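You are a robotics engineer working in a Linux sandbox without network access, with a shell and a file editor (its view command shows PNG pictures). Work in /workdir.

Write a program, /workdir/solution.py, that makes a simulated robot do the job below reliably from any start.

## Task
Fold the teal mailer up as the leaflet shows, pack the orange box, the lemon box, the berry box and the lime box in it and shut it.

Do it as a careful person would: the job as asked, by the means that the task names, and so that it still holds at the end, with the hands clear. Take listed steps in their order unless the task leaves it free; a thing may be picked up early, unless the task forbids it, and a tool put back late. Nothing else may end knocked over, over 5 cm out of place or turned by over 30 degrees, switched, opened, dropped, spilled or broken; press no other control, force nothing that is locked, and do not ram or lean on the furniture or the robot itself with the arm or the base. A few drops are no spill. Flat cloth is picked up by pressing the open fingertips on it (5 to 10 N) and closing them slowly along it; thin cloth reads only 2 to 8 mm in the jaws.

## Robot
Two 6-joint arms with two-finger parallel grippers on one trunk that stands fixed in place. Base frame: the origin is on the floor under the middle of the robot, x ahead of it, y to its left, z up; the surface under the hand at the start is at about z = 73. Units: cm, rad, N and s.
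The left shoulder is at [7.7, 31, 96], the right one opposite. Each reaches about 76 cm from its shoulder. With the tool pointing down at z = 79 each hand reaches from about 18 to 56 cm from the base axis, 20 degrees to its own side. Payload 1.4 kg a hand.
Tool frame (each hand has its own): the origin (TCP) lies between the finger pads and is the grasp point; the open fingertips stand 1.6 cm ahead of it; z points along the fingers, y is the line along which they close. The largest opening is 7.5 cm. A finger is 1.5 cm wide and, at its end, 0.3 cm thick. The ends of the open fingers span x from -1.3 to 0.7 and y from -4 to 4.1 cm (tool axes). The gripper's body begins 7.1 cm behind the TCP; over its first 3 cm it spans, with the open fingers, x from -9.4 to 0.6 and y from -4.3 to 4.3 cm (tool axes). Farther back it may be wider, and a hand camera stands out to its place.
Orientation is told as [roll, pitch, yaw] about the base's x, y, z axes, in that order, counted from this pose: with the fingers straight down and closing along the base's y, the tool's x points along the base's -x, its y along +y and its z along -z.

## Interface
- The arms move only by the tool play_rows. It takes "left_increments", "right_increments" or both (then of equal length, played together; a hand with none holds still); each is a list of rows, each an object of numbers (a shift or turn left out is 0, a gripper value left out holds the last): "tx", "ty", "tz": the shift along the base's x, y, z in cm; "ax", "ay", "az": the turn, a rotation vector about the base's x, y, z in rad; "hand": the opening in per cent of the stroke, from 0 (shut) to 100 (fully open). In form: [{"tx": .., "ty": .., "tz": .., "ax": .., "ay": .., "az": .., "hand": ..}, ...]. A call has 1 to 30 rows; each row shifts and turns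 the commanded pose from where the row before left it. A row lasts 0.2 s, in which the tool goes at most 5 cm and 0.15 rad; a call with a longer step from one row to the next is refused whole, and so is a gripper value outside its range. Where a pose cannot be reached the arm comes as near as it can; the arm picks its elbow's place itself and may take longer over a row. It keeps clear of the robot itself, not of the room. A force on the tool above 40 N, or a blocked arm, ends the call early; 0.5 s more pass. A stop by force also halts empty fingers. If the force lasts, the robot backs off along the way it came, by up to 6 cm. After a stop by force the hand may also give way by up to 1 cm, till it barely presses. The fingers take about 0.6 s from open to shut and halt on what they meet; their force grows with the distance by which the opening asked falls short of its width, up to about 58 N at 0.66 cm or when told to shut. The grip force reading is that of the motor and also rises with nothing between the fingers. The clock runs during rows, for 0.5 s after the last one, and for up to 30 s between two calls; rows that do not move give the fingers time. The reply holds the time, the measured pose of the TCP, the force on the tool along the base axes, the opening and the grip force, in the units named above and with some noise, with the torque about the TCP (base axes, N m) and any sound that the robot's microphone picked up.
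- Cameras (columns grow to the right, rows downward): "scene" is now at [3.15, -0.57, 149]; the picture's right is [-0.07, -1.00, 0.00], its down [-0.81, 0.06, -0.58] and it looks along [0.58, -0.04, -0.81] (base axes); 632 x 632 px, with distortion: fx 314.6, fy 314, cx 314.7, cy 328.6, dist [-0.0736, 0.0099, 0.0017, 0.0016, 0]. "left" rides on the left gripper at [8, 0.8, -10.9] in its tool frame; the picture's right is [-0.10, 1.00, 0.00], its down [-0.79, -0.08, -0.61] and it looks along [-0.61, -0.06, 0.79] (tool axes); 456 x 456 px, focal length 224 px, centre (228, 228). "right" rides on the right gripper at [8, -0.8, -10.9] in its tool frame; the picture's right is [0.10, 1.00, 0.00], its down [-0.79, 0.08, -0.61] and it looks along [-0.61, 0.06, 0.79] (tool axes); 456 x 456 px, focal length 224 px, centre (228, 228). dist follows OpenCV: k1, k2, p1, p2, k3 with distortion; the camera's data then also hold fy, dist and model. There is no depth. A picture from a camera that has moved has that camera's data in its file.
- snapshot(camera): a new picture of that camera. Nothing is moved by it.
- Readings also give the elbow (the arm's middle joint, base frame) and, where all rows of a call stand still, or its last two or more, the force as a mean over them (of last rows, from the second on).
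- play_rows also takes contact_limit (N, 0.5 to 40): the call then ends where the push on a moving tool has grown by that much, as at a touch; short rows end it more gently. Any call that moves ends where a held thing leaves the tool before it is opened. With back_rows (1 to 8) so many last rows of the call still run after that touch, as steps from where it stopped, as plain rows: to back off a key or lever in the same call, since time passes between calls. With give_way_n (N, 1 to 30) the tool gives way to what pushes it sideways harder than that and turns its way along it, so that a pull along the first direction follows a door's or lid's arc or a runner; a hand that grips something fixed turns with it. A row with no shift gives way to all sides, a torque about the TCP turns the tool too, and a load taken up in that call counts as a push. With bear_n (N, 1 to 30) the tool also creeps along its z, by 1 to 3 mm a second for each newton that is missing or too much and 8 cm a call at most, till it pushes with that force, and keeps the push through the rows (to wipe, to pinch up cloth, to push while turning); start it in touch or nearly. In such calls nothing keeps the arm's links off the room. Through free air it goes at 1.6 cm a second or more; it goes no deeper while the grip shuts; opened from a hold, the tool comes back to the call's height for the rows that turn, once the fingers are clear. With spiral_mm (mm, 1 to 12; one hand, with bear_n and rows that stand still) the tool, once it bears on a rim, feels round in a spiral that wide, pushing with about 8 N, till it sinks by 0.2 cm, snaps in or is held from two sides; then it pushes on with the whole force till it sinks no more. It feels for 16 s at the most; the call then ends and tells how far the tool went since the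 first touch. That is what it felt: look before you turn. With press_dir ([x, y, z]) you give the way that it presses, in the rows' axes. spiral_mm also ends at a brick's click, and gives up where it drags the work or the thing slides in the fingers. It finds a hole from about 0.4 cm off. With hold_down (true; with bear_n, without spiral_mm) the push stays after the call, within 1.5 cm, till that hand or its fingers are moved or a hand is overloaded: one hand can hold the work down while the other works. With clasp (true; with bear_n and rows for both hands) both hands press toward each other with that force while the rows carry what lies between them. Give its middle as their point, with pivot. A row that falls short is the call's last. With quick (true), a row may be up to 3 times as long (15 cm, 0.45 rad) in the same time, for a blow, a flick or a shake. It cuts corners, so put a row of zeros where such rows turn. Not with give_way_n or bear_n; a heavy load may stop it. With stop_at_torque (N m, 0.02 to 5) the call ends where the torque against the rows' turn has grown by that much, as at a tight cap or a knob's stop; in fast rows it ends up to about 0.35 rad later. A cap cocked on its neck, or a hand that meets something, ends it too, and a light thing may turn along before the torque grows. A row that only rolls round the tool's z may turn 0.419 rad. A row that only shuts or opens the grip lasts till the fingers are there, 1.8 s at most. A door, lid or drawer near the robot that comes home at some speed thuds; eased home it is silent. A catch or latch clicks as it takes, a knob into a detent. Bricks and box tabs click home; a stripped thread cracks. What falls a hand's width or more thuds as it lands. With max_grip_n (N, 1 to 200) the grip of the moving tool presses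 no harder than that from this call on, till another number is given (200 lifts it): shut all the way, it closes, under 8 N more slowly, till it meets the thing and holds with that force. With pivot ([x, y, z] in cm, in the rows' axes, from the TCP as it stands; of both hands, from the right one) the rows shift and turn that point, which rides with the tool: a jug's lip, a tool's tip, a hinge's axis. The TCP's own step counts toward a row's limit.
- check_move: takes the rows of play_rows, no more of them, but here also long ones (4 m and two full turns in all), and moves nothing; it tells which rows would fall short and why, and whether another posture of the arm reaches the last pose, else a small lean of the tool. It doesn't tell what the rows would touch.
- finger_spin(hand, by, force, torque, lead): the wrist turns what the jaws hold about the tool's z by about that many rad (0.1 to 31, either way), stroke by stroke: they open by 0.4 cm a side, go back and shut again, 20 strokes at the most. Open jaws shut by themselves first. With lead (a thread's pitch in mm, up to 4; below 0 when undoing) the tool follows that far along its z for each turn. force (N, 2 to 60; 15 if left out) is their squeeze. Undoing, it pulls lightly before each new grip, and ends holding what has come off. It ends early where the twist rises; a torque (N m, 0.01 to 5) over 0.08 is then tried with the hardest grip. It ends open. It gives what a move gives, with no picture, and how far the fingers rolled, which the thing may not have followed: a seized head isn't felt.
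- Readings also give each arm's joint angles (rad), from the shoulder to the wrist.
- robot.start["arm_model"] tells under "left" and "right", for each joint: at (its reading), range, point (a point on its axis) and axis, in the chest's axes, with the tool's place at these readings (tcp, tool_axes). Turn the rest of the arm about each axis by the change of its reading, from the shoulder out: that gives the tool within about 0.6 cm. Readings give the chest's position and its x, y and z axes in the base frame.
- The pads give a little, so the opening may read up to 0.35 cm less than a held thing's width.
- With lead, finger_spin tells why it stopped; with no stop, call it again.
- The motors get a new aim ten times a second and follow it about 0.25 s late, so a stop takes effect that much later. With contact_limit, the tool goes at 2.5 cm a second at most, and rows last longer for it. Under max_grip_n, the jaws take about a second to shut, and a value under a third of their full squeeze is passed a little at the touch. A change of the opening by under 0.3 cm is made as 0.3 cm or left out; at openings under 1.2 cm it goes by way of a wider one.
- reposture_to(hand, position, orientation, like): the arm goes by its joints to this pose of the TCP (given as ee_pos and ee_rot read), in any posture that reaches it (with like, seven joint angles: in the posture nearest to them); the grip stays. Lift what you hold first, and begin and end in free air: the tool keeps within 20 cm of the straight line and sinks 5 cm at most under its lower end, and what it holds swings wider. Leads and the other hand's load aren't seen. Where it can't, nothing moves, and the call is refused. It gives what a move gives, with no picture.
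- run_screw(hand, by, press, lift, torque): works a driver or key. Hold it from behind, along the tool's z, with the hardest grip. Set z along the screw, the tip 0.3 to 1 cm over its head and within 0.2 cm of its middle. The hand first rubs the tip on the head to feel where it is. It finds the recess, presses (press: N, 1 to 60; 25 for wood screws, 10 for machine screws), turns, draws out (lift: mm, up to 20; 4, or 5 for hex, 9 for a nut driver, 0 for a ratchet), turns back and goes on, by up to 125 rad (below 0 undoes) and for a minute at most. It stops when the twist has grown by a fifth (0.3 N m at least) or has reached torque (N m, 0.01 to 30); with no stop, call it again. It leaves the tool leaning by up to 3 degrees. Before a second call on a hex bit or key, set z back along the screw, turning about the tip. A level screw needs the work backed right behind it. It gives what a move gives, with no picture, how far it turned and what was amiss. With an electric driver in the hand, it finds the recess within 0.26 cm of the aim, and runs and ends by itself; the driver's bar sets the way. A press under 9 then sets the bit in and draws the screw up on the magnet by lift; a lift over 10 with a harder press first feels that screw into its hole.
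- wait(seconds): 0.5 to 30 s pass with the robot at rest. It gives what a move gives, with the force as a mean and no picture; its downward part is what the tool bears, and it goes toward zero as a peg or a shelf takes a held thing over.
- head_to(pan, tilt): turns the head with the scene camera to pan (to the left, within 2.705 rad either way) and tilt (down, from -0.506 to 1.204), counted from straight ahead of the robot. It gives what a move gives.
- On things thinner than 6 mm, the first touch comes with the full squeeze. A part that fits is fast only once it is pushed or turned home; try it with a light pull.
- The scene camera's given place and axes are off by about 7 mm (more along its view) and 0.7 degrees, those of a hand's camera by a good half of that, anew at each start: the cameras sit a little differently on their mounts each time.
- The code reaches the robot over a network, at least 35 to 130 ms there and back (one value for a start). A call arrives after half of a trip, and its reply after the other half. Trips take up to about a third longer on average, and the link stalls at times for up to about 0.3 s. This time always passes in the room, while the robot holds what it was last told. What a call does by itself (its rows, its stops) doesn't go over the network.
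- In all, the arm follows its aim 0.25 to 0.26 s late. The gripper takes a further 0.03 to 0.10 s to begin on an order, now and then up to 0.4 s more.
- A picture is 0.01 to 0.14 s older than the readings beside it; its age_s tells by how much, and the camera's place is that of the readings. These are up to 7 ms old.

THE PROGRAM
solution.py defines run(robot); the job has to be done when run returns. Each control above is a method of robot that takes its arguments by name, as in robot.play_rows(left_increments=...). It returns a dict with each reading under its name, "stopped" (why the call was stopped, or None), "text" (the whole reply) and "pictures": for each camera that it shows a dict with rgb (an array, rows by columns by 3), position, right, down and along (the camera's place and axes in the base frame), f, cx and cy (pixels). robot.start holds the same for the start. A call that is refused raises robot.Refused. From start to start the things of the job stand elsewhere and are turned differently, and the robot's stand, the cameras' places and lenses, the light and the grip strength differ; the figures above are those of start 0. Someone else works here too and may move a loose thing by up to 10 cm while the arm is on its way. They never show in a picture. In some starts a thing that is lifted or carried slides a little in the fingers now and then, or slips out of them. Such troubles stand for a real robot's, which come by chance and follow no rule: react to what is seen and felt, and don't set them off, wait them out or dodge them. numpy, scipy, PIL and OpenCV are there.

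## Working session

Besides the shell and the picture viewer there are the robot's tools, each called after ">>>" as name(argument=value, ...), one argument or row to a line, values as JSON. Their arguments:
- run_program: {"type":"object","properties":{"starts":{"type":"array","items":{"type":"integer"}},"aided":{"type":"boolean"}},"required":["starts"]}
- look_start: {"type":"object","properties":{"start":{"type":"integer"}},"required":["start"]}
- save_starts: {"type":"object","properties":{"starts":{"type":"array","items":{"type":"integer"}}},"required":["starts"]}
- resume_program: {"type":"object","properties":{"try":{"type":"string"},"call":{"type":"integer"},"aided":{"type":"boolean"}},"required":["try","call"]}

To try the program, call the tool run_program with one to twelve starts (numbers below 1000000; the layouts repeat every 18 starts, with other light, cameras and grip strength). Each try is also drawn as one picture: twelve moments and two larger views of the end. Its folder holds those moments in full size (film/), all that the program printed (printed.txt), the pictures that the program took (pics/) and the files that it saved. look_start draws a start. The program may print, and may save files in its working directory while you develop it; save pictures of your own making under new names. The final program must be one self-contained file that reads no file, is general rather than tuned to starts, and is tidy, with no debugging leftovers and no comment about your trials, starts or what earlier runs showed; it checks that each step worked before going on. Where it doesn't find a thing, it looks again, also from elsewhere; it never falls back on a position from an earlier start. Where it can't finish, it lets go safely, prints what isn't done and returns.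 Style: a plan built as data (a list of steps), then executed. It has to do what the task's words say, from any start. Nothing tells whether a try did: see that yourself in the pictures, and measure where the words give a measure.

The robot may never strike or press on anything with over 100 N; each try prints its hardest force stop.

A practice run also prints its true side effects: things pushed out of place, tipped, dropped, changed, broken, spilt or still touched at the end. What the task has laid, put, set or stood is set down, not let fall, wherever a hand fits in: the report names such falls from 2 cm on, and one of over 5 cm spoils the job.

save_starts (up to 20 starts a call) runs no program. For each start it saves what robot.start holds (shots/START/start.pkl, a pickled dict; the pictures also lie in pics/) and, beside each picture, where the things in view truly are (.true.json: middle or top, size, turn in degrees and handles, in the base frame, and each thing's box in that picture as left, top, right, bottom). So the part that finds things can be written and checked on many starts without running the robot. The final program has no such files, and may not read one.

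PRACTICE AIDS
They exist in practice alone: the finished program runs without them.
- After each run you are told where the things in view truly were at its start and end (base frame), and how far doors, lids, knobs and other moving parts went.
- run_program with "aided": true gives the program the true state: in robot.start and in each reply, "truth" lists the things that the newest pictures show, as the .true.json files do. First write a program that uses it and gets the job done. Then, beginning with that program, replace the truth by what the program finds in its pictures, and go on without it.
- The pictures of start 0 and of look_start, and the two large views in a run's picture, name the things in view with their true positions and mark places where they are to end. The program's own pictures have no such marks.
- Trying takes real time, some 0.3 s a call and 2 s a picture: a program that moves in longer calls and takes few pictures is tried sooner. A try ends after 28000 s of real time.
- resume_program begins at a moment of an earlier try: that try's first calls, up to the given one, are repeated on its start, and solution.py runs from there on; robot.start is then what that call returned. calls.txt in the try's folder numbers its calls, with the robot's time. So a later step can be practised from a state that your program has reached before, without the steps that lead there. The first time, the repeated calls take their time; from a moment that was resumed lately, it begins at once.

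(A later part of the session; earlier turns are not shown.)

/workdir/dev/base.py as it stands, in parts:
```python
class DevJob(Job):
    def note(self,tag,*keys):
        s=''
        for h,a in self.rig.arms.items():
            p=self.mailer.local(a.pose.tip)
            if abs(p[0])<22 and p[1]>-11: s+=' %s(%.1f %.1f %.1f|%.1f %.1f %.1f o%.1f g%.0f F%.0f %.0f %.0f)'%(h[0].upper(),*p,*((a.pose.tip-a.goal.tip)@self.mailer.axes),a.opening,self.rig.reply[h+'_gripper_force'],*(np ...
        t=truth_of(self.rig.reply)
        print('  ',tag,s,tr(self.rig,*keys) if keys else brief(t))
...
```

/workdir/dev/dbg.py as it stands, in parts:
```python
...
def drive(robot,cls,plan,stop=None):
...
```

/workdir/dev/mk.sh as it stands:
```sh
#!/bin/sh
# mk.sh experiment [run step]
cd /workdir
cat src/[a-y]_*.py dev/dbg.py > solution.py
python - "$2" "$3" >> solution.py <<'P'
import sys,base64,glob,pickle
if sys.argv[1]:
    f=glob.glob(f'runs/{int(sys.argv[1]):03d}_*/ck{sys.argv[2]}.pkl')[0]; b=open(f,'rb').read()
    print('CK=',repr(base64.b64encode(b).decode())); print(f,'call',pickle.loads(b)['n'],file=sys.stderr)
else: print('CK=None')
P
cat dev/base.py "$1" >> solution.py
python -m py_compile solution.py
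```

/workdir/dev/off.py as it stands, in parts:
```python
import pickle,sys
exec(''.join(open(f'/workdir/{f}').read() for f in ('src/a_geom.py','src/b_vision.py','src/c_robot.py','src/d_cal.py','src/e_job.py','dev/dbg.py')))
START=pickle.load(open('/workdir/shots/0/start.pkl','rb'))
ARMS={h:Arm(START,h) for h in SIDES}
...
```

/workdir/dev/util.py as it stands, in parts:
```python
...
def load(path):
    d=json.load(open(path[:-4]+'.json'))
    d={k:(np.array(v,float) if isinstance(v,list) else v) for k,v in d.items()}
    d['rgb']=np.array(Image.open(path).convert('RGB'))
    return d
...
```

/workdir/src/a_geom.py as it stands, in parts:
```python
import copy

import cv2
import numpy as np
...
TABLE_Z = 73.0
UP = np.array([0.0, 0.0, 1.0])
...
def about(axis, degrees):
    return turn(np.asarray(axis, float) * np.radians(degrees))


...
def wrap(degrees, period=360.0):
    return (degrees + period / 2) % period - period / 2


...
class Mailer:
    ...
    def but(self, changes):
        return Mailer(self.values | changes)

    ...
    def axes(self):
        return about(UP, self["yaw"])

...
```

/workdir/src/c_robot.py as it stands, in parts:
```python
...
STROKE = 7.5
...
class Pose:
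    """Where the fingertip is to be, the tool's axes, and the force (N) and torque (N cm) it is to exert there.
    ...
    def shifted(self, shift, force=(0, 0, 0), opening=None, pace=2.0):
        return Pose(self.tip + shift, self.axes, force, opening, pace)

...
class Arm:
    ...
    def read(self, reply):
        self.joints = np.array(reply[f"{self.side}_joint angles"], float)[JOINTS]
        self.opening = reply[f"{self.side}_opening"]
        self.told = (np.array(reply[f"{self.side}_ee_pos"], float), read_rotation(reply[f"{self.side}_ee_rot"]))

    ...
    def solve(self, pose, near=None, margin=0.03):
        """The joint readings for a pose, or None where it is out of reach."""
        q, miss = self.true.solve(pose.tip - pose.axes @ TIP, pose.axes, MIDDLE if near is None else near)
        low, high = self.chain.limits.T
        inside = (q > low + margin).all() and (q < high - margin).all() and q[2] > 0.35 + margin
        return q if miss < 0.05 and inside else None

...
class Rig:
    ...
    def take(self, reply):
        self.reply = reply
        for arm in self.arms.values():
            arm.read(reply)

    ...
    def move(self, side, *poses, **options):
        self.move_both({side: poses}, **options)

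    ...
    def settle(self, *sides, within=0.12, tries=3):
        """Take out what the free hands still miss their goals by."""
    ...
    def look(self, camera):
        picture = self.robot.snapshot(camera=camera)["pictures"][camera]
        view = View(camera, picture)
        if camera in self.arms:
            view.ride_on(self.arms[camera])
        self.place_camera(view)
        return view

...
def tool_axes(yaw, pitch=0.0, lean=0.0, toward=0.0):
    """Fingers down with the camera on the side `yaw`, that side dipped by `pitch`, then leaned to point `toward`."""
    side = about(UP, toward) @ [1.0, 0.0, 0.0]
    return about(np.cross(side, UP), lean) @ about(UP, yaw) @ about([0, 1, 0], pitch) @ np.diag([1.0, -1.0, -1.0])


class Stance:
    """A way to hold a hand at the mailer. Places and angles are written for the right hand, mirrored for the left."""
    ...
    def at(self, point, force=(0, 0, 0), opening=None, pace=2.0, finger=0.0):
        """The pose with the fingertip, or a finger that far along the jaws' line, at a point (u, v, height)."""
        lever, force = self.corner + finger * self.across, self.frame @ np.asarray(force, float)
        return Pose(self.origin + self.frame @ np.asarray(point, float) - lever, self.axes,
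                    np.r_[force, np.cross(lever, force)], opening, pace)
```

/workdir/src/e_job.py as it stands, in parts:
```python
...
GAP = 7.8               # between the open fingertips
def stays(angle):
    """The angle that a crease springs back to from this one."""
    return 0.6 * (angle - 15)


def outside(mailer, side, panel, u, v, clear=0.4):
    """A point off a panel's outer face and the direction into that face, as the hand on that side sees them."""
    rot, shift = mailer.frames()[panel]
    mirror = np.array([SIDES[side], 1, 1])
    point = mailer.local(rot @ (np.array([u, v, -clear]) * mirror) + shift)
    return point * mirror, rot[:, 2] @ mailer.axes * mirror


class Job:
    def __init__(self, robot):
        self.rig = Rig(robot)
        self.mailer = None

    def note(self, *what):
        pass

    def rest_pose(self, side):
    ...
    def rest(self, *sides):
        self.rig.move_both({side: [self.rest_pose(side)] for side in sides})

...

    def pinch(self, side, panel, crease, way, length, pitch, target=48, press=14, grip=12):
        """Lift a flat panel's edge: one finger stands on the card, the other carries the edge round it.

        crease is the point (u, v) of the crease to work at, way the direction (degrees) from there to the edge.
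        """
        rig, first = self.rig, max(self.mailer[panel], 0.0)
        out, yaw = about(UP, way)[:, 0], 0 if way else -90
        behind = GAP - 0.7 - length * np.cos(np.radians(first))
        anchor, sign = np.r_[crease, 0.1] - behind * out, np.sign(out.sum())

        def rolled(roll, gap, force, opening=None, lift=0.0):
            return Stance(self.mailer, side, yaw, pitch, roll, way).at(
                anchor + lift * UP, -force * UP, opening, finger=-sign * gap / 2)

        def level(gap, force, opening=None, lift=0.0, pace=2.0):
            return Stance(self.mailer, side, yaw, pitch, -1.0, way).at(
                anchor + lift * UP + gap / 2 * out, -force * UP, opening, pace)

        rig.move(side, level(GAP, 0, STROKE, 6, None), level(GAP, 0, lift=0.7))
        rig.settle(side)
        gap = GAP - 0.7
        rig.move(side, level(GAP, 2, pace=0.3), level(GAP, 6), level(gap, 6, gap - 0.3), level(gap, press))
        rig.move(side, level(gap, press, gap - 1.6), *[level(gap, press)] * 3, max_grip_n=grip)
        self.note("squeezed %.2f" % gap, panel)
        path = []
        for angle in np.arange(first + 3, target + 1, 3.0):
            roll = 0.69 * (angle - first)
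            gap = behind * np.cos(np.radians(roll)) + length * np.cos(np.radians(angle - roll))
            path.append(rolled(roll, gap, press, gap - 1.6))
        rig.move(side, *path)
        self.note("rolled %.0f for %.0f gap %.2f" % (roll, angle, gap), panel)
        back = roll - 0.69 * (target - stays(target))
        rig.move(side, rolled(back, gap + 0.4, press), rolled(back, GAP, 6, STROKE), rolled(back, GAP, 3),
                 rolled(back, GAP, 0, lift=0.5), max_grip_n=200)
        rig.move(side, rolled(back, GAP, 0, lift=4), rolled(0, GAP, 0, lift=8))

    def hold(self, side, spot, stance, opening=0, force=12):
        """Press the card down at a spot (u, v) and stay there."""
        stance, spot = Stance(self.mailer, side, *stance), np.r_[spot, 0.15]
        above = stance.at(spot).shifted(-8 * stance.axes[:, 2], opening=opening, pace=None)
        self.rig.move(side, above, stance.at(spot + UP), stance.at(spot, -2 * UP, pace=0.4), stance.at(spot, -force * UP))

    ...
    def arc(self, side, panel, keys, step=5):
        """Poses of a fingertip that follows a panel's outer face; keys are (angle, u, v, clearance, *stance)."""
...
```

```bash
cd /workdir && python - <<'E'
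import re
s=open('src/e_job.py').read()
a=s.index('    def pinch('); b=s.index('    def hold(')
s=s[:a]+'''    def pinch(self, side, panel, crease, way, length, pitch, target=48, press=14, grip=12):
        """Lift a flat panel's edge: one finger stands on the card, the other carries the edge round it.

        crease is the point (u, v) of the crease to work at, way the direction (degrees) from there to the edge.
        Tells whether the edge stayed on the finger.
        """
        rig, first = self.rig, max(self.mailer[panel], 0.0)
        out, yaw = about(UP, way)[:, 0], 0 if way else -90
        gap = GAP - 0.8
        behind = gap - length * np.cos(np.radians(first))
        anchor = np.r_[crease, 0.1] - behind * out

        def pose(roll, gap, force, share=0.0, opening=None, lift=0.0, pace=2.0):
            """The hand rolled about the standing finger; the other one takes a share of the force."""
            along = np.cos(np.radians(roll - 1.2)) * out + np.sin(np.radians(roll - 1.2)) * UP
            return Stance(self.mailer, side, yaw, pitch, roll - 1.2, way).at(
                anchor + lift * UP + share * gap * along, -force * UP, opening, pace, out.sum() * gap * (share - 0.5))

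        rig.move(side, pose(0, GAP, 0, opening=STROKE, lift=6, pace=None), pose(0, GAP, 0, lift=0.7))
        rig.settle(side)
        rig.move(side, pose(0, GAP, 2, 0.5, pace=0.3), pose(0, GAP, press / 2, 0.3), pose(0, GAP, press, 0.3))
        rig.move(side, *[pose(0, gap, press, 0.3, gap - 2)] * 7, max_grip_n=grip)
        self.note("squeezed %.2f" % gap, panel)
        path, rate = [], length / (length + behind)
        for angle in np.arange(first + 3, target + 1, 3.0):
            roll = rate * (angle - first)
            gap = behind * np.cos(np.radians(roll)) + length * np.cos(np.radians(angle - roll))
            path.append(pose(roll, gap, press, 0, gap - 2))
        rig.move(side, *path)
        self.note("rolled %.0f for %.0f gap %.2f" % (roll, angle, gap), panel)
        back = roll - rate * (target - stays(target))
        rig.move(side, pose(back, gap + 0.4, press), pose(back, GAP, 6, 0, STROKE), pose(back, GAP, 3),
                 pose(back, GAP, 0, lift=0.5), max_grip_n=200)
        rig.move(side, pose(back, GAP, 0, lift=4), pose(0, GAP, 0, lift=8))

'''+s[b:]
open('src/e_job.py','w').write(s)
E
cat > dev/x1.py <<'E'
def wedge(self):
    rig,m=self.rig,self.mailer
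    st=Stance(m,'right',-90,0,55,180)
    rig.move('right',st.at([14.5,15,6],opening=0,pace=None),st.at([13.5,15,1.0]))
    rig.settle('right')
    rig.move('right',st.at([13.5,15,0.2],-2*UP,pace=.4)); self.note('down')
    for u in (9,6):
        rig.move('right',st.at([u,15,0.2],[-1,0,-2],pace=.6)); self.note('in %g'%u)
    keys=[(0,6,15,.5,-90,0,55,180),(20,6,14,.5,-90,0,55,180),(45,6,11.5,.5,-90,0,55,180),(70,6,10.7,.6,-90,-5,52,180),(90,6,10.5,.6,-90,-5,50,180),(125,6,9.3,.5,-90,0,40,180)]
    for a,b in zip(keys,keys[1:]):
        rig.move('right',*self.arc('right','back',[a,b])); self.note('arc %d'%b[0])
    rig.look('scene')
    rig.move('right',*self.arc('right','back',[keys[5],keys[4],(55,6,10.5,.6,-90,-5,52,180)])); self.note('back')
    g=rig.arms['right'].goal
    rig.move('right',g.shifted(m.axes@[7,0,1]),g.shifted(m.axes@[10,0,8])); self.note('out')
DevJob.wedge=wedge
PLAN=[()]*2+[('pinch','right','front',(3,-4.89),-90,5.0,10),('see',),('pinch','right','right wing',(7.46,15.8),0,4.12,25),('rest','right'),('see',),
 ('hold','left',(6,-2.5),(0,38,30,90)),('wedge',),('withdraw','left'),('rest','right'),('see',)]
def run(robot): drive(robot,DevJob,PLAN)
E
sh dev/mk.sh dev/x1.py 17 2
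```

```text
runs/017_start5/ck2.pkl call 33
```

>>> resume_program(
  try="017_start5",
  call=33,
  aided=true,
)

```text
start 5: the program ran to its end; ended at 96 s after 16 calls; force stops 0; side effects: sampler lid is still touched; sampler right dust is still touched; picture: runs/026_start5/film.png
truly, at the start (base frame, cm): teal mailer middle [37.2, 0.6, 73.1], turned -57.0 degrees; orange box middle [46.4, 32.7, 73.9], turned 145.0 degrees; teal mailer inside top [37.6, 0.8, 73.2], turned -57.0 degrees; lemon box middle [54.5, -17.8, 73.9], turned -93.0 degrees; berry box middle [61.9, 18.7, 73.9], turned -51.0 degrees; lime box middle [52.3, -29.8, 73.9], turned 125.0 degrees; teal mailer left outer wall middle [31.4, 9.7, 73.1], turned to -0.0 degrees (shut 90.0, open 0.0); teal mailer left wall top middle [29.9, 12.0, 73.1], turned to -0.0 degrees (shut 90.0, open 0.0); teal mailer left inner wall middle [28.5, 14.3, 73.1], turned to -0.0 degrees (shut 90.0, open 0.0); teal mailer left back ear middle [37.9, 13.1, 73.1], turned to 0.0 degrees (shut 90.0, open 0.0); teal mailer left front ear middle [25.7, 5.3, 73.1], turned to -0.0 degrees (shut 90.0, open 0.0); teal mailer back wall middle [43.5, 4.6, 73.1], turned to -0.0 degrees (shut 90.0, open 0.0); teal mailer front wall middle [31.0, -3.3, 73.1], turned to 0.0 degrees (shut 90.0, open 0.0); teal mailer left lid wing middle [44.7, 16.4, 73.1], turned to 0.0 degrees (shut 90.0, open 0.0); flask cup middle [47.5, -60.0, 89.6], turned -90.0 degrees; teal mailer lid middle [49.6, 8.5, 73.1], turned to -0.0 degrees (shut 90.0, open 0.0)
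truly, at the end (base frame, cm): teal mailer middle [37.7, 0.4, 73.1], turned -87.0 degrees; orange box middle [46.4, 32.7, 73.9], turned 145.0 degrees; teal mailer inside top [38.1, 0.4, 73.2], turned -87.0 degrees; lemon box middle [54.5, -17.9, 73.9], turned -92.0 degrees; berry box middle [61.9, 18.7, 73.9], turned -51.0 degrees; teal mailer right lid wing middle [52.9, -8.2, 73.1], turned to 0.3 degrees (shut 90.0, open 0.0); teal mailer lid middle [52.3, 1.1, 73.1], turned to 0.1 degrees (shut 90.0, open 0.0); teal mailer right back ear middle [45.3, -9.4, 73.1], turned to 0.4 degrees (shut 90.0, open 0.0); teal mailer tuck flap middle [59.3, 1.4, 73.1], turned to 0.2 degrees (shut 90.0, open 0.0); teal mailer back wall middle [45.1, 0.8, 73.1], turned to -0.2 degrees (shut 90.0, open 0.0); teal mailer right outer wall middle [38.2, -10.4, 73.1], turned to 0.0 degrees (shut 90.0, open 0.0); teal mailer right wall top middle [38.3, -13.1, 73.1], turned to 0.6 degrees (shut 90.0, open 0.0); teal mailer right inner wall middle [38.4, -15.8, 73.1], turned to -0.0 degrees (shut 90.0, open 0.0); teal mailer left lid wing middle [52.1, 10.4, 73.1], turned to 0.1 degrees (shut 90.0, open 0.0); teal mailer left back ear middle [44.4, 10.9, 73.1], turned to 0.1 degrees (shut 90.0, open 0.0); teal mailer right front ear middle [30.9, -10.0, 73.4], turned to 0.2 degrees (shut 90.0, open 0.0)
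truly, parts that move: teal mailer left outer wall turns from 90 (shut) to 0 (open) degrees: -0 at the start, -0 to -0 on the way, 0 at the end; teal mailer left wall top turns from 90 (shut) to 0 (open) degrees: -0 at the start, -0 to 0.3 on the way, 0.3 at the end; teal mailer left inner wall turns from 90 (shut) to 0 (open) degrees: -0 at the start, -0 to -0 on the way, -0 at the end; teal mailer left back ear turns from 90 (shut) to 0 (open) degrees: 0 at the start, 0 to 0.1 on the way, 0.1 at the end; teal mailer left front ear turns from 90 (shut) to 0 (open) degrees: -0 at the start, -0 to 0.1 on the way, 0 at the end; teal mailer back wall turns from 90 (shut) to 0 (open) degrees: -0 at the start, -0.2 to -0 on the way, -0.2 at the end; teal mailer front wall turns from 90 (shut) to 0 (open) degrees: 0 at the start, 0 to 7.3 on the way, 7.3 at the end; teal mailer left lid wing turns from 90 (shut) to 0 (open) degrees: 0 at the start, 0 to 0.1 on the way, 0.1 at the end
[2 call 33 t70] pinch right front (3, -4.89) -90 5.0 10
   squeezed 7.00  R(2.6 -6.7 -0.1|0.1 -0.3 -0.3 o6.9 g11 F1 -3 16) 0.9
   rolled 34 for 48 gap 6.50  R(2.7 -5.8 1.3|0.2 -0.2 -0.6 o4.6 g0 F2 -3 12) 7.3
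[3 call 42 t86] see
   see x=37.6 yaw=-87 z=73.1 front=7.3
[4 call 43 t86] pinch right right wing (7.46, 15.8) 0 4.12 25
   squeezed 7.00  R(8.3 15.9 0.0|0.2 -0.4 -0.3 o6.7 g9 F2 -2 16) 0.3
TROUBLE the right hand cannot reach [54.8 -6.6 74.7] None
```

```bash
cd /workdir && python - <<'E'
s=open('src/e_job.py').read()
s=s.replace("""        rig.move(side, *path)
        self.note("rolled""","""        rig.move(side, *path[:2])
        rig.move(side, *path[2:], max_grip_n=7)
        self.note("rolled""")
open('src/e_job.py','w').write(s)
E
sed -i "s/0,4.12,25)/0,4.12,36)/" dev/x1.py; sh dev/mk.sh dev/x1.py 17 2
```

```text
runs/017_start5/ck2.pkl call 33
```

>>> resume_program(
  try="017_start5",
  call=33,
  aided=true,
)

```text
start 5: the program ran to its end; ended at 146 s after 43 calls; force stops 0; side effects: none; picture: runs/027_start5/film.png
truly, at the start (base frame, cm): teal mailer middle [37.2, 0.6, 73.1], turned -57.0 degrees; orange box middle [46.4, 32.7, 73.9], turned 145.0 degrees; teal mailer inside top [37.6, 0.8, 73.2], turned -57.0 degrees; lemon box middle [54.5, -17.8, 73.9], turned -93.0 degrees; berry box middle [61.9, 18.7, 73.9], turned -51.0 degrees; lime box middle [52.3, -29.8, 73.9], turned 125.0 degrees; teal mailer left outer wall middle [31.4, 9.7, 73.1], turned to -0.0 degrees (shut 90.0, open 0.0); teal mailer left wall top middle [29.9, 12.0, 73.1], turned to -0.0 degrees (shut 90.0, open 0.0); teal mailer left inner wall middle [28.5, 14.3, 73.1], turned to -0.0 degrees (shut 90.0, open 0.0); teal mailer left back ear middle [37.9, 13.1, 73.1], turned to 0.0 degrees (shut 90.0, open 0.0); teal mailer left front ear middle [25.7, 5.3, 73.1], turned to -0.0 degrees (shut 90.0, open 0.0); teal mailer back wall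 middle [43.5, 4.6, 73.1], turned to -0.0 degrees (shut 90.0, open 0.0); teal mailer front wall middle [31.0, -3.3, 73.1], turned to 0.0 degrees (shut 90.0, open 0.0); teal mailer left lid wing middle [44.7, 16.4, 73.1], turned to 0.0 degrees (shut 90.0, open 0.0); flask cup middle [47.5, -60.0, 89.6], turned -90.0 degrees; teal mailer lid middle [49.6, 8.5, 73.1], turned to -0.0 degrees (shut 90.0, open 0.0)
truly, at the end (base frame, cm): teal mailer middle [38.0, 1.4, 73.7], turned -81.0 degrees; orange box middle [46.4, 32.7, 73.9], turned 145.0 degrees; teal mailer inside top [38.4, 1.5, 73.7], turned -81.0 degrees; lemon box middle [54.3, -12.4, 73.9], turned -92.0 degrees; berry box middle [61.9, 18.7, 73.9], turned -51.0 degrees; lime box middle [52.3, -29.8, 73.9], turned 125.0 degrees; teal mailer left inner wall middle [35.5, 17.4, 73.7], turned to -0.0 degrees (shut 90.0, open 0.0); teal mailer left front ear middle [29.4, 10.3, 74.5], turned to 0.1 degrees (shut 90.0, open 0.0); teal mailer right front ear middle [32.4, -9.7, 74.5], turned to 0.3 degrees (shut 90.0, open 0.0); teal mailer left wall top middle [35.9, 14.8, 73.7], turned to 0.2 degrees (shut 90.0, open 0.0); teal mailer right inner wall middle [40.5, -14.6, 73.7], turned to -0.0 degrees (shut 90.0, open 0.0); teal mailer left outer wall middle [36.3, 12.1, 73.7], turned to 0.1 degrees (shut 90.0, open 0.0); teal mailer right wall top middle [40.0, -12.0, 73.7], turned to 0.5 degrees (shut 90.0, open 0.0); teal mailer right outer wall middle [39.6, -9.3, 73.7], turned to 0.2 degrees (shut 90.0, open 0.0); teal mailer left back ear middle [43.6, 12.5, 73.1], turned to 0.2 degrees (shut 90.0, open 0.0); teal mailer front wall middle [30.8, 0.3, 74.5], turned to 0.4 degrees (shut 90.0, open 0.0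)
truly, parts that move: teal mailer left outer wall turns from 90 (shut) to 0 (open) degrees: -0 at the start, -0 to 0.1 on the way, 0.1 at the end; teal mailer left wall top turns from 90 (shut) to 0 (open) degrees: -0 at the start, -0 to 0.3 on the way, 0.2 at the end; teal mailer left inner wall turns from 90 (shut) to 0 (open) degrees: -0 at the start, -0 to -0 on the way, -0 at the end; teal mailer left back ear turns from 90 (shut) to 0 (open) degrees: 0 at the start, 0 to 0.2 on the way, 0.2 at the end; teal mailer left front ear turns from 90 (shut) to 0 (open) degrees: -0 at the start, -0 to 0.1 on the way, 0.1 at the end; teal mailer back wall turns from 90 (shut) to 0 (open) degrees: -0 at the start, -0.2 to 31.2 on the way, 7.3 at the end; teal mailer front wall turns from 90 (shut) to 0 (open) degrees: 0 at the start, 0 to 6 on the way, 0.4 at the end; teal mailer left lid wing turns from 90 (shut) to 0 (open) degrees: 0 at the start, 0 to 0.3 on the way, 0.3 at the end
[2 call 33 t70] pinch right front (3, -4.89) -90 5.0 10
   squeezed 7.00  R(2.8 -6.9 -0.1|0.4 -0.5 -0.3 o6.7 g14 F0 -2 17) 0.3
   rolled 34 for 48 gap 6.50  R(2.9 -5.7 1.3|0.4 -0.2 -0.6 o4.5 g0 F2 -3 12) 0.5
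[3 call 43 t86] see
   see x=37.5 yaw=-87 z=73.1
[4 call 44 t86] pinch right right wing (7.46, 15.8) 0 4.12 36
   squeezed 7.00  R(8.4 15.6 -0.0|0.3 -0.6 -0.4 o6.6 g9 F3 -4 18) 0.9
   rolled 28 for 48 gap 6.41  R(8.0 15.6 1.4|0.7 -0.7 -0.5 o4.7 g3 F2 -2 14) 37.4
[5 call 54 t104] rest right
[6 call 55 t107] see
   see x=37.4 y=1.1 yaw=-86 z=73.1
[7 call 56 t107] hold left (6, -2.5) (0, 38, 30, 90)
[8 call 57 t112] wedge
   down  L(-5.6 -2.8 -0.0|-0.0 -0.1 -0.5 o0.0 g36 F-2 -2 15) R(13.4 15.0 0.8|-0.1 0.0 0.6 o0.0 g39 F1 1 4) x=37.4 y=1 yaw=-86 z=73.1 rw=16.3
   in 9  L(-5.6 -2.7 -0.0|-0.1 -0.1 -0.5 o0.0 g36 F-2 -2 15) R(9.5 15.1 0.7|0.5 0.1 0.5 o0.0 g38 F2 5 2) x=37.5 y=1.1 yaw=-85 z=73.1 rw=31.5
   in 6  L(-5.7 -2.7 -0.0|-0.1 -0.0 -0.5 o0.0 g36 F-3 -1 15) R(6.5 15.5 0.4|0.5 0.5 0.2 o0.0 g38 F2 2 0) x=37.9 y=1.4 yaw=-81 z=73.1 rw=48.7
   arc 20  L(-5.7 -2.7 -0.0|-0.1 -0.0 -0.5 o0.0 g36 F-2 -3 15) R(6.7 13.6 1.8|0.7 0.0 -0.9 o0.0 g38 F1 1 -1) x=37.9 y=1.4 yaw=-81 z=73.1 rw=45.3 lid=3.4 back=10.5
   arc 45  L(-5.7 -2.7 -0.0|-0.1 -0.0 -0.5 o0.0 g36 F-0 -2 16) R(7.2 11.3 3.6|1.2 1.4 -0.8 o0.0 g39 F1 6 -2) x=37.9 y=1.4 yaw=-82 z=73.1 rw=42.6 lid=4.8 back=31.2
   arc 70  L(-5.6 -2.6 0.0|-0.1 0.0 -0.4 o0.0 g36 F-2 -2 16) R(6.4 6.8 4.7|0.4 -0.4 -0.6 o0.0 g39 F1 5 -2) x=37.9 y=1.4 yaw=-81 z=73.1 rw=20.8 back=7
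   arc 90  L(-5.7 -2.6 -0.0|-0.1 0.0 -0.5 o0.0 g36 F-2 -2 16) R(6.2 5.0 5.4|0.1 -0.2 -0.3 o0.0 g38 F-0 3 -1) x=37.9 y=1.4 yaw=-81 z=73.1 back=7
   arc 125  L(-5.7 -2.6 -0.0|-0.1 0.0 -0.5 o0.0 g36 F-2 -2 16) R(6.1 2.6 3.8|0.1 -0.2 -0.2 o0.0 g38 F-1 4 -1) x=37.9 y=1.4 yaw=-81 z=73.1
   back  L(-5.7 -2.6 -0.0|-0.1 0.0 -0.5 o0.0 g36 F-2 -1 16) R(6.2 8.1 4.2|0.2 -0.2 -0.2 o0.0 g39 F-0 -4 1) x=37.9 y=1.4 yaw=-81 z=73.1 rw=20.8 back=7
   out  L(-5.7 -2.6 -0.0|-0.1 0.0 -0.5 o0.0 g36 F-3 -1 14) R(16.3 8.1 12.1|0.3 -0.2 -0.2 o0.0 g39 F-1 -2 -2) x=37.9 y=1.4 yaw=-81 z=73.1 back=7
[9 call 72 t138] withdraw left
[10 call 74 t143] rest right
[11 call 75 t146] see
   see x=38 y=1.4 yaw=-81 tilt=7 z=73.7
[12 call 76] end
```

```bash
cd /workdir && cat > /tmp/b.py <<'E'
exec(open('/workdir/dev/off.py').read())
for s in range(18):
    T={}
    for f in glob.glob(f'shots/{s}/pics/*.true.json'):
        d=json.load(open(f)); d=d if isinstance(d,list) else d.get('things',d)
        for t in d: T[t['name']]=t
    out=f'{s}:'
    for n in ('orange','berry','lemon','lime'):
        t=T.get(n+' box')
        if not t: out+=f' {n[:2]} ?'; continue
        c=np.array(t['centre']); h='left' if c[1]>0 else 'right'; a=ARMS[h]; away=c-a.chain.points[0]
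        best=None
        for lean in (0,10,20,30,40):
          for p in (0,10,20,30,38,45,-10,-20,-30,-40):
            for yaw in (t['yaw'],t['yaw']+180):
              for tw in (90,-90):
                if best is None and a.solve(Pose(c,tool_axes(yaw,p,lean,yaw+tw))) is not None: best=(p,lean)
        out+=f" ({c[0]:.0f},{c[1]:.0f}) d{np.hypot(*away[:2]):.0f} a{abs(wrap(t['yaw']-np.degrees(np.arctan2(away[1],away[0])),180)):.0f} {best if best!=(0,0) else ''};"
    print(out)
print(T['lime box'],np.degrees(ARMS['right'].chain.limits).round())
E
python /tmp/b.py
```

```text
0: (59,30) d53 a70 ; (52,15) d48 a63 ; (55,-36) d50 a10 (10, 0); (54,-26) d48 a28 ;
1: (56,28) d50 a64 ; (66,13) d62 a45 (45, 0); (61,-24) d56 a21 (20, 0); (51,-30) d45 a26 ;
2: (41,33) d35 a83 ; (54,40) d49 a31 ; (56,-18) d52 a25 (10, 0); (45,-16) d42 a27 ;
3: (56,31) d50 a12 (10, 0); (69,22) d64 a30 (38, 0); (47,-27) d41 a7 ; (61,-22) d55 a89 (0, 10);
4: (55,29) d49 a24 (10, 0); (68,20) d63 a52 (38, 10); le ? (64,-17) d60 a11 (30, 0);
5: (46,33) d40 a39 ; (62,19) d57 a40 (30, 0); (54,-18) d50 a73 ; (52,-30) d46 a55 ;
6: (38,23) d33 a28 ; (59,20) d54 a69 ; (36,-35) d30 a61 ; (51,-29) d45 a40 ;
7: (50,10) d48 a28 ; (36,17) d33 a3 ; (37,-39) d33 a71 ; (52,-28) d46 a9 ;
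8: (42,26) d36 a62 ; (53,22) d48 a40 ; (47,-20) d42 a45 ; (59,-20) d54 a66 ;
9: (39,31) d33 a57 ; (50,26) d45 a9 ; (38,-18) d34 a2 ; (52,-30) d46 a60 ;
10: (62,13) d59 a30 (30, 0); (67,22) d62 a15 (30, 0); (56,-45) d53 a13 (10, 0); (54,-31) d48 a54 ;
11: (26,13) d27 a27 ; (44,7) d45 a18 ; (42,-38) d37 a23 ; (25,-38) d21 a26 ;
12: (33,23) d28 a1 ; (53,13) d50 a34 (10, 0); (41,-22) d36 a5 ; (37,-30) d31 a89 ;
13: (48,23) d43 a52 ; (36,34) d30 a43 ; (35,-26) d29 a22 ; (54,-22) d49 a77 ;
14: (38,32) d32 a85 ; (56,33) d51 a39 (10, 0); (40,-32) d34 a49 ; (57,-21) d52 a52 (10, 0);
15: (48,30) d42 a43 ; (64,24) d59 a65 (45, 0); (39,-32) d33 a2 ; (53,-24) d48 a3 ;
16: (48,19) d44 a86 ; (50,8) d49 a54 ; (34,-36) d29 a9 ; (51,-34) d45 a17 ;
17: (47,18) d43 a38 ; (57,18) d53 a84 ; (49,-38) d44 a45 ; (47,-30) d41 a11 ;
{'name': 'lime box', 'centre': [46.9, -29.6, 74.0], 'size': [8.2, 3.2, 1.8], 'yaw': 170.0, 'tilt': 2, 'foot_top_z': [73.0, 75.1]} [[-148.  173.]
 [ -88.  118.]
 [   2.  175.]
 [ -88.   88.]
 [   2.  178.]
 [-118.  118.]]
```

```bash
cd /workdir && cat >> src/e_job.py <<'E'

    def grips(self, side, box, goal, pitches=(0, 12, 24, 36, 45)):
        """Ways to hold a box that reach both where it is and where it is to go: pairs of poses, the best first."""
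        arm, found = self.rig.arms[side], []
        for lean, pitch, flip, turned in itertools.product((0, 10, -10), pitches, (0, 180), (0, 180)):
            pair = [grip_pose(place, half, pitch, lean) for place, half in ((box, flip), (goal, turned))]
            if all(arm.solve(pose.shifted(rise * UP), margin=0.1) is not None for pose in pair for rise in (0, 6)):
                found.append(pair)
        return found

    def carry(self, side, take, put):
        rig, arm = self.rig, self.rig.arms[side]
        rig.move(side, take.shifted(7 * UP, opening=5.6, pace=None), take.shifted(2.5 * UP))
        rig.settle(side)
        rig.move(side, take.shifted(0, pace=1.0))
        rig.move(side, *[take.shifted(0, opening=0)] * 5, max_grip_n=15)
        self.note("gripped %.2f" % arm.opening)
        rig.move(side, take.shifted(3.5 * UP), put.shifted(3.5 * UP, pace=3.0), put.shifted(UP))
        rig.settle(side)
        rig.move(side, put.shifted(0, -UP, pace=0.4))
        rig.move(side, *[put.shifted(0, opening=5.0)] * 3, put.shifted(6 * UP), max_grip_n=200)
E
python - <<'E'
s=open('/workdir/src/e_job.py').read()
s=s.replace('''class Job:''','''def grip_pose(place, half_turn, pitch, lean=0):
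    """The pose that takes a box lying at (x, y, yaw) across its width."""
    x, y, yaw = place
    axes = tool_axes(yaw + half_turn, pitch, lean, yaw + half_turn + 90)
    middle = np.array([x, y, TABLE_Z + 1.15])
    return Pose(middle + axes[:, 2] * (0.6 - 0.55 * np.sin(np.radians(pitch))) / np.cos(np.radians(pitch)), axes)


class Job:''')
open('/workdir/src/e_job.py','w').write(s)
s=open('/workdir/src/a_geom.py').read()
s=s.replace('import copy\n','import copy\nimport itertools\n'); open('/workdir/src/a_geom.py','w').write(s)
E
cat >> dev/base.py <<'E'
    def box(self,name):
        self.rig.look('scene'); g=self.gauge
        t=[t for t in self.rig.reply['truth'] if t['name']==name+' box'][0]
        p=about(UP,g[0])@(np.array([*t['centre'][:2],0])-g[1])+g[2]; return (p[0],p[1],t['yaw']+g[0])
    def park(self,name,goal):
        b=self.box(name); side='left' if b[1]>0 else 'right'
        self.carry(side,*self.grips(side,b,goal)[0]); self.rest(side); print('  ',np.round(self.box(name),1))
E
cat > dev/x1.py <<'E'
def lift(self,side,panel,u,v,way,pitch,push=4,lean0=-2):
    """friction lift by one shut fingertip"""
    rig,m=self.rig,self.mailer; out=about(UP,way)[:,0]; yaw=0 if way else -90
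    def P(a,lean,f,off=0,pace=.4,lift=0,down=0):
        p,n=outside(m.but({panel:a}),side,panel,u,v,0.0); along=np.cos(np.radians(a))*out+np.sin(np.radians(a))*UP
        return Stance(m,side,yaw,pitch,lean,way+180).at(p+out*(.25+off)+(lift-.08)*UP,-f*along-down*UP,0,pace)
    rig.move(side,P(0,lean0,0,1,None,5),P(0,lean0,0,1,2,.7)); rig.settle(side)
    rig.move(side,P(0,lean0,0,1,down=3)); 
    rig.move(side,P(0,lean0,1.5,0,down=3),P(0,lean0,push+1,0,down=2),P(0,lean0,push,0)); self.note('pushed')
    rig.move(side,*[P(a,lean0+a*.6,push) for a in (3,6,9,12,14)]); self.note('14')
    rig.move(side,P(14,8,0,1),P(14,8,0,1,2,5))
DevJob.lift=lift
PLAN=[()]*2+[('park','lemon',(42,-30,0)),('hold','left',(0,4),(0,38,0,90),0,18)]+[('lift','right','front',3,-9.9,-90,p,f,l) for p,f,l in((0,4,-2),(30,4,-2),(30,2.5,-2),(30,6,-2),(30,4,4),(30,4,-8))]+[('withdraw','left'),('rest','right'),('see',)]
def run(robot): drive(robot,DevJob,PLAN)
E
sed -i "s/if abs(p\[0\])<22 and p\[1\]>-11:/if abs(p[0])<22 and p[1]>-13 and (h!=getattr(self,'holder',0)):/" dev/base.py
cat >> dev/base.py <<'E'
    def hold(self,side,*a,**k):
        self.holder=side; Job.hold(self,side,*a,**k)
    def withdraw(self,side):
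        self.holder=0; Job.withdraw(self,side)
E
sh dev/mk.sh dev/x1.py 17 2
```

```text
runs/017_start5/ck2.pkl call 33
```

>>> resume_program(
  try="017_start5",
  call=33,
  aided=true,
)

```text
start 5: the program ran to its end; ended at 98 s after 15 calls; force stops 0; side effects: sampler is still touched; picture: runs/028_start5/film.png
truly, at the start (base frame, cm): teal mailer middle [37.2, 0.6, 73.1], turned -57.0 degrees; orange box middle [46.4, 32.7, 73.9], turned 145.0 degrees; teal mailer inside top [37.6, 0.8, 73.2], turned -57.0 degrees; lemon box middle [54.5, -17.8, 73.9], turned -93.0 degrees; berry box middle [61.9, 18.7, 73.9], turned -51.0 degrees; lime box middle [52.3, -29.8, 73.9], turned 125.0 degrees; teal mailer left outer wall middle [31.4, 9.7, 73.1], turned to -0.0 degrees (shut 90.0, open 0.0); teal mailer left wall top middle [29.9, 12.0, 73.1], turned to -0.0 degrees (shut 90.0, open 0.0); teal mailer left inner wall middle [28.5, 14.3, 73.1], turned to -0.0 degrees (shut 90.0, open 0.0); teal mailer left back ear middle [37.9, 13.1, 73.1], turned to 0.0 degrees (shut 90.0, open 0.0); teal mailer left front ear middle [25.7, 5.3, 73.1], turned to -0.0 degrees (shut 90.0, open 0.0); teal mailer back wall middle [43.5, 4.6, 73.1], turned to -0.0 degrees (shut 90.0, open 0.0); teal mailer front wall middle [31.0, -3.3, 73.1], turned to 0.0 degrees (shut 90.0, open 0.0); teal mailer left lid wing middle [44.7, 16.4, 73.1], turned to 0.0 degrees (shut 90.0, open 0.0); flask cup middle [47.5, -60.0, 89.6], turned -90.0 degrees; teal mailer lid middle [49.6, 8.5, 73.1], turned to -0.0 degrees (shut 90.0, open 0.0)
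truly, at the end (base frame, cm): teal mailer middle [37.7, 0.6, 73.1], turned -87.0 degrees; orange box middle [46.4, 32.7, 73.9], turned 145.0 degrees; teal mailer inside top [38.1, 0.6, 73.2], turned -87.0 degrees; lemon box middle [41.5, -29.3, 73.9], turned -180.0 degrees; berry box middle [61.9, 18.7, 73.9], turned -51.0 degrees; teal mailer back wall middle [45.1, 0.9, 73.1], turned to 0.0 degrees (shut 90.0, open 0.0); teal mailer front wall middle [30.3, 0.2, 73.1], turned to 0.4 degrees (shut 90.0, open 0.0); teal mailer left back ear middle [44.4, 11.1, 73.1], turned to 0.0 degrees (shut 90.0, open 0.0); teal mailer right front ear middle [30.9, -9.9, 73.1], turned to 0.2 degrees (shut 90.0, open 0.0); teal mailer left outer wall middle [37.2, 11.4, 73.1], turned to 0.2 degrees (shut 90.0, open 0.0); teal mailer lid middle [52.3, 1.3, 73.1], turned to 0.0 degrees (shut 90.0, open 0.0); teal mailer right outer wall middle [38.2, -10.2, 73.1], turned to 0.1 degrees (shut 90.0, open 0.0); teal mailer left wall top middle [37.0, 14.1, 73.1], turned to 0.3 degrees (shut 90.0, open 0.0); teal mailer left lid wing middle [52.0, 10.6, 73.1], turned to 0.1 degrees (shut 90.0, open 0.0); teal mailer left front ear middle [30.0, 10.4, 73.1], turned to 0.0 degrees (shut 90.0, open 0.0); teal mailer right wall top middle [38.3, -12.9, 73.1], turned to 0.6 degrees (shut 90.0, open 0.0)
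truly, parts that move: teal mailer left outer wall turns from 90 (shut) to 0 (open) degrees: -0 at the start, -0 to 0.2 on the way, 0.2 at the end; teal mailer left wall top turns from 90 (shut) to 0 (open) degrees: -0 at the start, -0 to 0.3 on the way, 0.3 at the end; teal mailer left inner wall turns from 90 (shut) to 0 (open) degrees: -0 at the start, -0 to -0 on the way, -0 at the end; teal mailer left back ear turns from 90 (shut) to 0 (open) degrees: 0 at the start, 0 to 0 on the way, 0 at the end; teal mailer left front ear turns from 90 (shut) to 0 (open) degrees: -0 at the start, -0 to 0.1 on the way, 0 at the end; teal mailer back wall turns from 90 (shut) to 0 (open) degrees: -0 at the start, -0 to -0 on the way, 0 at the end; teal mailer front wall turns from 90 (shut) to 0 (open) degrees: 0 at the start, 0 to 0.4 on the way, 0.4 at the end; teal mailer left lid wing turns from 90 (shut) to 0 (open) degrees: 0 at the start, 0 to 0.1 on the way, 0.1 at the end
[2 call 33 t70] park lemon (42, -30, 0)
   gripped 3.14  R(19.4 15.5 0.3|0.0 -0.3 -0.3 o3.1 g9 F2 -3 2) x=37.7 yaw=-87 z=73.1
   [  41.7  -29.7 -180.9]
[3 call 46 t92] hold left (0, 4) (0, 38, 0, 90) 0 18
[4 call 47 t96] lift right front 3 -9.9 -90 0 4 -2
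TROUBLE a move was cut short: out of reach out of reach, approached as far as the arm can: row 8 (row 8: the arm would meet the other arm; short by 1.3 cm and 0.017 rad)
```

```bash
cd /workdir && sed -i "s/('hold','left',(0,4),(0,38,0,90),0,18)/('hold','left',(2,3),(0,38,0,90),0,18)/; s/((0,4,-2),(30,4,-2),(30,2.5,-2),(30,6,-2),(30,4,4),(30,4,-8))/((35,4,-2),(35,2.5,-2),(35,6,-2),(35,4,4),(35,4,-8),(20,4,-2))/; s/PLAN=\[()\]\*2+\[('park','lemon',(42,-30,0)),/PLAN=[()]*3+[/" dev/x1.py; sh dev/mk.sh dev/x1.py 28 3
```

```text
runs/028_start5/ck3.pkl call 46
```

>>> resume_program(
  try="028_start5",
  call=46,
  aided=true,
)

```text
start 5: the program ran to its end; ended at 161 s after 50 calls; force stops 0; side effects: none; picture: runs/029_start5/film.png
truly, at the start (base frame, cm): teal mailer middle [37.2, 0.6, 73.1], turned -57.0 degrees; orange box middle [46.4, 32.7, 73.9], turned 145.0 degrees; teal mailer inside top [37.6, 0.8, 73.2], turned -57.0 degrees; lemon box middle [54.5, -17.8, 73.9], turned -93.0 degrees; berry box middle [61.9, 18.7, 73.9], turned -51.0 degrees; lime box middle [52.3, -29.8, 73.9], turned 125.0 degrees; teal mailer left outer wall middle [31.4, 9.7, 73.1], turned to -0.0 degrees (shut 90.0, open 0.0); teal mailer left wall top middle [29.9, 12.0, 73.1], turned to -0.0 degrees (shut 90.0, open 0.0); teal mailer left inner wall middle [28.5, 14.3, 73.1], turned to -0.0 degrees (shut 90.0, open 0.0); teal mailer left back ear middle [37.9, 13.1, 73.1], turned to 0.0 degrees (shut 90.0, open 0.0); teal mailer left front ear middle [25.7, 5.3, 73.1], turned to -0.0 degrees (shut 90.0, open 0.0); teal mailer back wall middle [43.5, 4.6, 73.1], turned to -0.0 degrees (shut 90.0, open 0.0); teal mailer front wall middle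 [31.0, -3.3, 73.1], turned to 0.0 degrees (shut 90.0, open 0.0); teal mailer left lid wing middle [44.7, 16.4, 73.1], turned to 0.0 degrees (shut 90.0, open 0.0); flask cup middle [47.5, -60.0, 89.6], turned -90.0 degrees; teal mailer lid middle [49.6, 8.5, 73.1], turned to -0.0 degrees (shut 90.0, open 0.0)
truly, at the end (base frame, cm): teal mailer middle [37.9, 0.5, 73.1], turned -87.0 degrees; orange box middle [46.4, 32.7, 73.9], turned 145.0 degrees; teal mailer inside top [38.3, 0.5, 73.2], turned -87.0 degrees; lemon box middle [41.5, -29.3, 73.9], turned -180.0 degrees; berry box middle [61.9, 18.7, 73.9], turned -51.0 degrees; lime box middle [52.3, -29.8, 73.9], turned 125.0 degrees; teal mailer left inner wall middle [37.0, 16.7, 73.2], turned to -0.0 degrees (shut 90.0, open 0.0); teal mailer left front ear middle [30.1, 10.2, 73.1], turned to 0.0 degrees (shut 90.0, open 0.0); teal mailer right inner wall middle [38.8, -15.7, 73.1], turned to -0.0 degrees (shut 90.0, open 0.0); teal mailer right front ear middle [31.2, -10.0, 73.1], turned to 0.2 degrees (shut 90.0, open 0.0); teal mailer left wall top middle [37.1, 14.0, 73.1], turned to 0.3 degrees (shut 90.0, open 0.0); teal mailer right wall top middle [38.6, -13.0, 73.1], turned to 0.5 degrees (shut 90.0, open 0.0); teal mailer left outer wall middle [37.3, 11.3, 73.1], turned to 0.4 degrees (shut 90.0, open 0.0); teal mailer right outer wall middle [38.5, -10.3, 73.1], turned to 0.1 degrees (shut 90.0, open 0.0); teal mailer left back ear middle [44.5, 11.0, 73.1], turned to 0.4 degrees (shut 90.0, open 0.0); teal mailer right back ear middle [45.6, -9.2, 73.1], turned to 0.1 degrees (shut 90.0, open 0.0)
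truly, parts that move: teal mailer left outer wall turns from 90 (shut) to 0 (open) degrees: -0 at the start, -0 to 0.4 on the way, 0.4 at the end; teal mailer left wall top turns from 90 (shut) to 0 (open) degrees: -0 at the start, -0 to 0.3 on the way, 0.3 at the end; teal mailer left inner wall turns from 90 (shut) to 0 (open) degrees: -0 at the start, -0 to -0 on the way, -0 at the end; teal mailer left back ear turns from 90 (shut) to 0 (open) degrees: 0 at the start, 0 to 0.4 on the way, 0.4 at the end; teal mailer left front ear turns from 90 (shut) to 0 (open) degrees: -0 at the start, -0 to 0.1 on the way, 0 at the end; teal mailer back wall turns from 90 (shut) to 0 (open) degrees: -0 at the start, -0 to 0.1 on the way, 0.1 at the end; teal mailer front wall turns from 90 (shut) to 0 (open) degrees: 0 at the start, 0 to 0.7 on the way, 0.7 at the end; teal mailer left lid wing turns from 90 (shut) to 0 (open) degrees: 0 at the start, 0 to 0.1 on the way, 0.1 at the end
[3 call 46 t92] hold left (2, 3) (0, 38, 0, 90) 0 18
[4 call 47 t96] lift right front 3 -9.9 -90 35 4 -2
   pushed  R(1.7 -7.0 1.3|-0.9 3.1 1.0 o0.0 g39 F0 -2 1) x=37.7 yaw=-87 z=73.1
   14  R(2.2 -7.3 2.4|-0.3 2.7 0.9 o0.0 g39 F-1 2 -1) x=37.7 yaw=-87 z=73.1
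[5 call 55 t107] lift right front 3 -9.9 -90 35 2.5 -2
   pushed  R(2.0 -8.2 1.0|-0.6 1.9 0.7 o0.0 g39 F1 -1 0) x=37.7 yaw=-87 z=73.1
   14  R(2.4 -8.4 2.2|-0.2 1.7 0.7 o0.0 g39 F-1 1 -1) x=37.7 yaw=-87 z=73.1
[6 call 63 t117] lift right front 3 -9.9 -90 35 6 -2
   pushed  R(1.7 -5.4 1.7|-0.9 4.7 1.4 o0.0 g39 F-0 1 -0) x=37.7 yaw=-87 z=73.1
   14  R(2.2 -6.0 3.1|-0.3 4.0 1.5 o0.0 g39 F-0 2 -2) x=37.7 yaw=-87 z=73.1
[7 call 70 t126] lift right front 3 -9.9 -90 35 4 4
   pushed  R(1.9 -7.0 1.5|-0.7 3.1 1.2 o0.0 g38 F1 -2 1) x=37.7 yaw=-87 z=73.1
   14  R(2.4 -7.6 2.6|-0.1 2.5 1.1 o0.0 g39 F0 2 -1) x=37.7 yaw=-87 z=73.1
[8 call 78 t135] lift right front 3 -9.9 -90 35 4 -8
   pushed  R(2.8 -9.7 0.3|0.3 0.5 -0.1 o0.0 g39 F-0 -5 -1) x=37.8 yaw=-87 z=73.1
   14  R(2.3 -7.0 2.3|-0.3 3.0 0.8 o0.0 g39 F-1 1 -1) x=37.9 yaw=-87 z=73.1
[9 call 84 t144] lift right front 3 -9.9 -90 20 4 -2
   pushed  R(2.8 -9.7 0.2|0.3 0.4 -0.0 o0.0 g38 F1 -5 -1) x=37.9 yaw=-87 z=73.1
   14  R(1.9 -7.5 2.3|-0.6 2.5 0.9 o0.0 g39 F-1 1 -1) x=37.9 yaw=-87 z=73.1
[10 call 92 t154] withdraw left
[11 call 94 t158] rest right
[12 call 95 t160] see
   see x=37.9 yaw=-87 z=73.1
[13 call 96] end
```

```bash
cd /workdir && python - <<'E'
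s=open('src/e_job.py').read()
s=s.replace("""        rig.move(side, *path[:2])
        rig.move(side, *path[2:], max_grip_n=7)
""","""        rig.move(side, *path)
""")
s=s.replace("path.append(pose(roll, gap, press, 0, gap - 2))","path.append(pose(roll, gap, min(press + roll, 21), 0, gap - 1.8))")
s=s.replace("gap - 2)] * 7","gap - 1.8)] * 7").replace("target=48","target=45")
s=s.replace("""        self.note("squeezed %.2f" % gap, panel)\n""","""        first_gap = rig.arms[side].opening\n""").replace('''"rolled %.0f for %.0f gap %.2f" % (roll, angle, gap)''','''"o%.1f rolled %.0f gap %.2f" % (first_gap, roll, gap)''')
open('src/e_job.py','w').write(s)
E
cat > dev/x1.py <<'E'
PLAN=[()]*3
for h in ('right','left'):
    PLAN+=[('pinch',h,h+' wing',(7.46,15.8),0,4.12,36),('pinch',h,h+' back ear',(8.05,6.8),0,4.45,20),('pinch',h,h+' front ear',(8.05,-6.8),0,4.45,0),('pinch',h,h+' inner',(13.5,0),0,5.08,10),('rest',h),('see',)]
PLAN+=[('pinch','right','front',(3,-4.89),-90,5.0,10),('rest','right'),('see',)]
def run(robot): drive(robot,DevJob,PLAN)
E
sed -i 's/print(f"\[{k} call {robot.n} t{job.rig.reply\[.time_s.\]:.0f}\]",\*step)/print(f"[{k} c{robot.n}]",*step[:3])/' dev/dbg.py; sh dev/mk.sh dev/x1.py 28 3
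```

```text
runs/028_start5/ck3.pkl call 46
```

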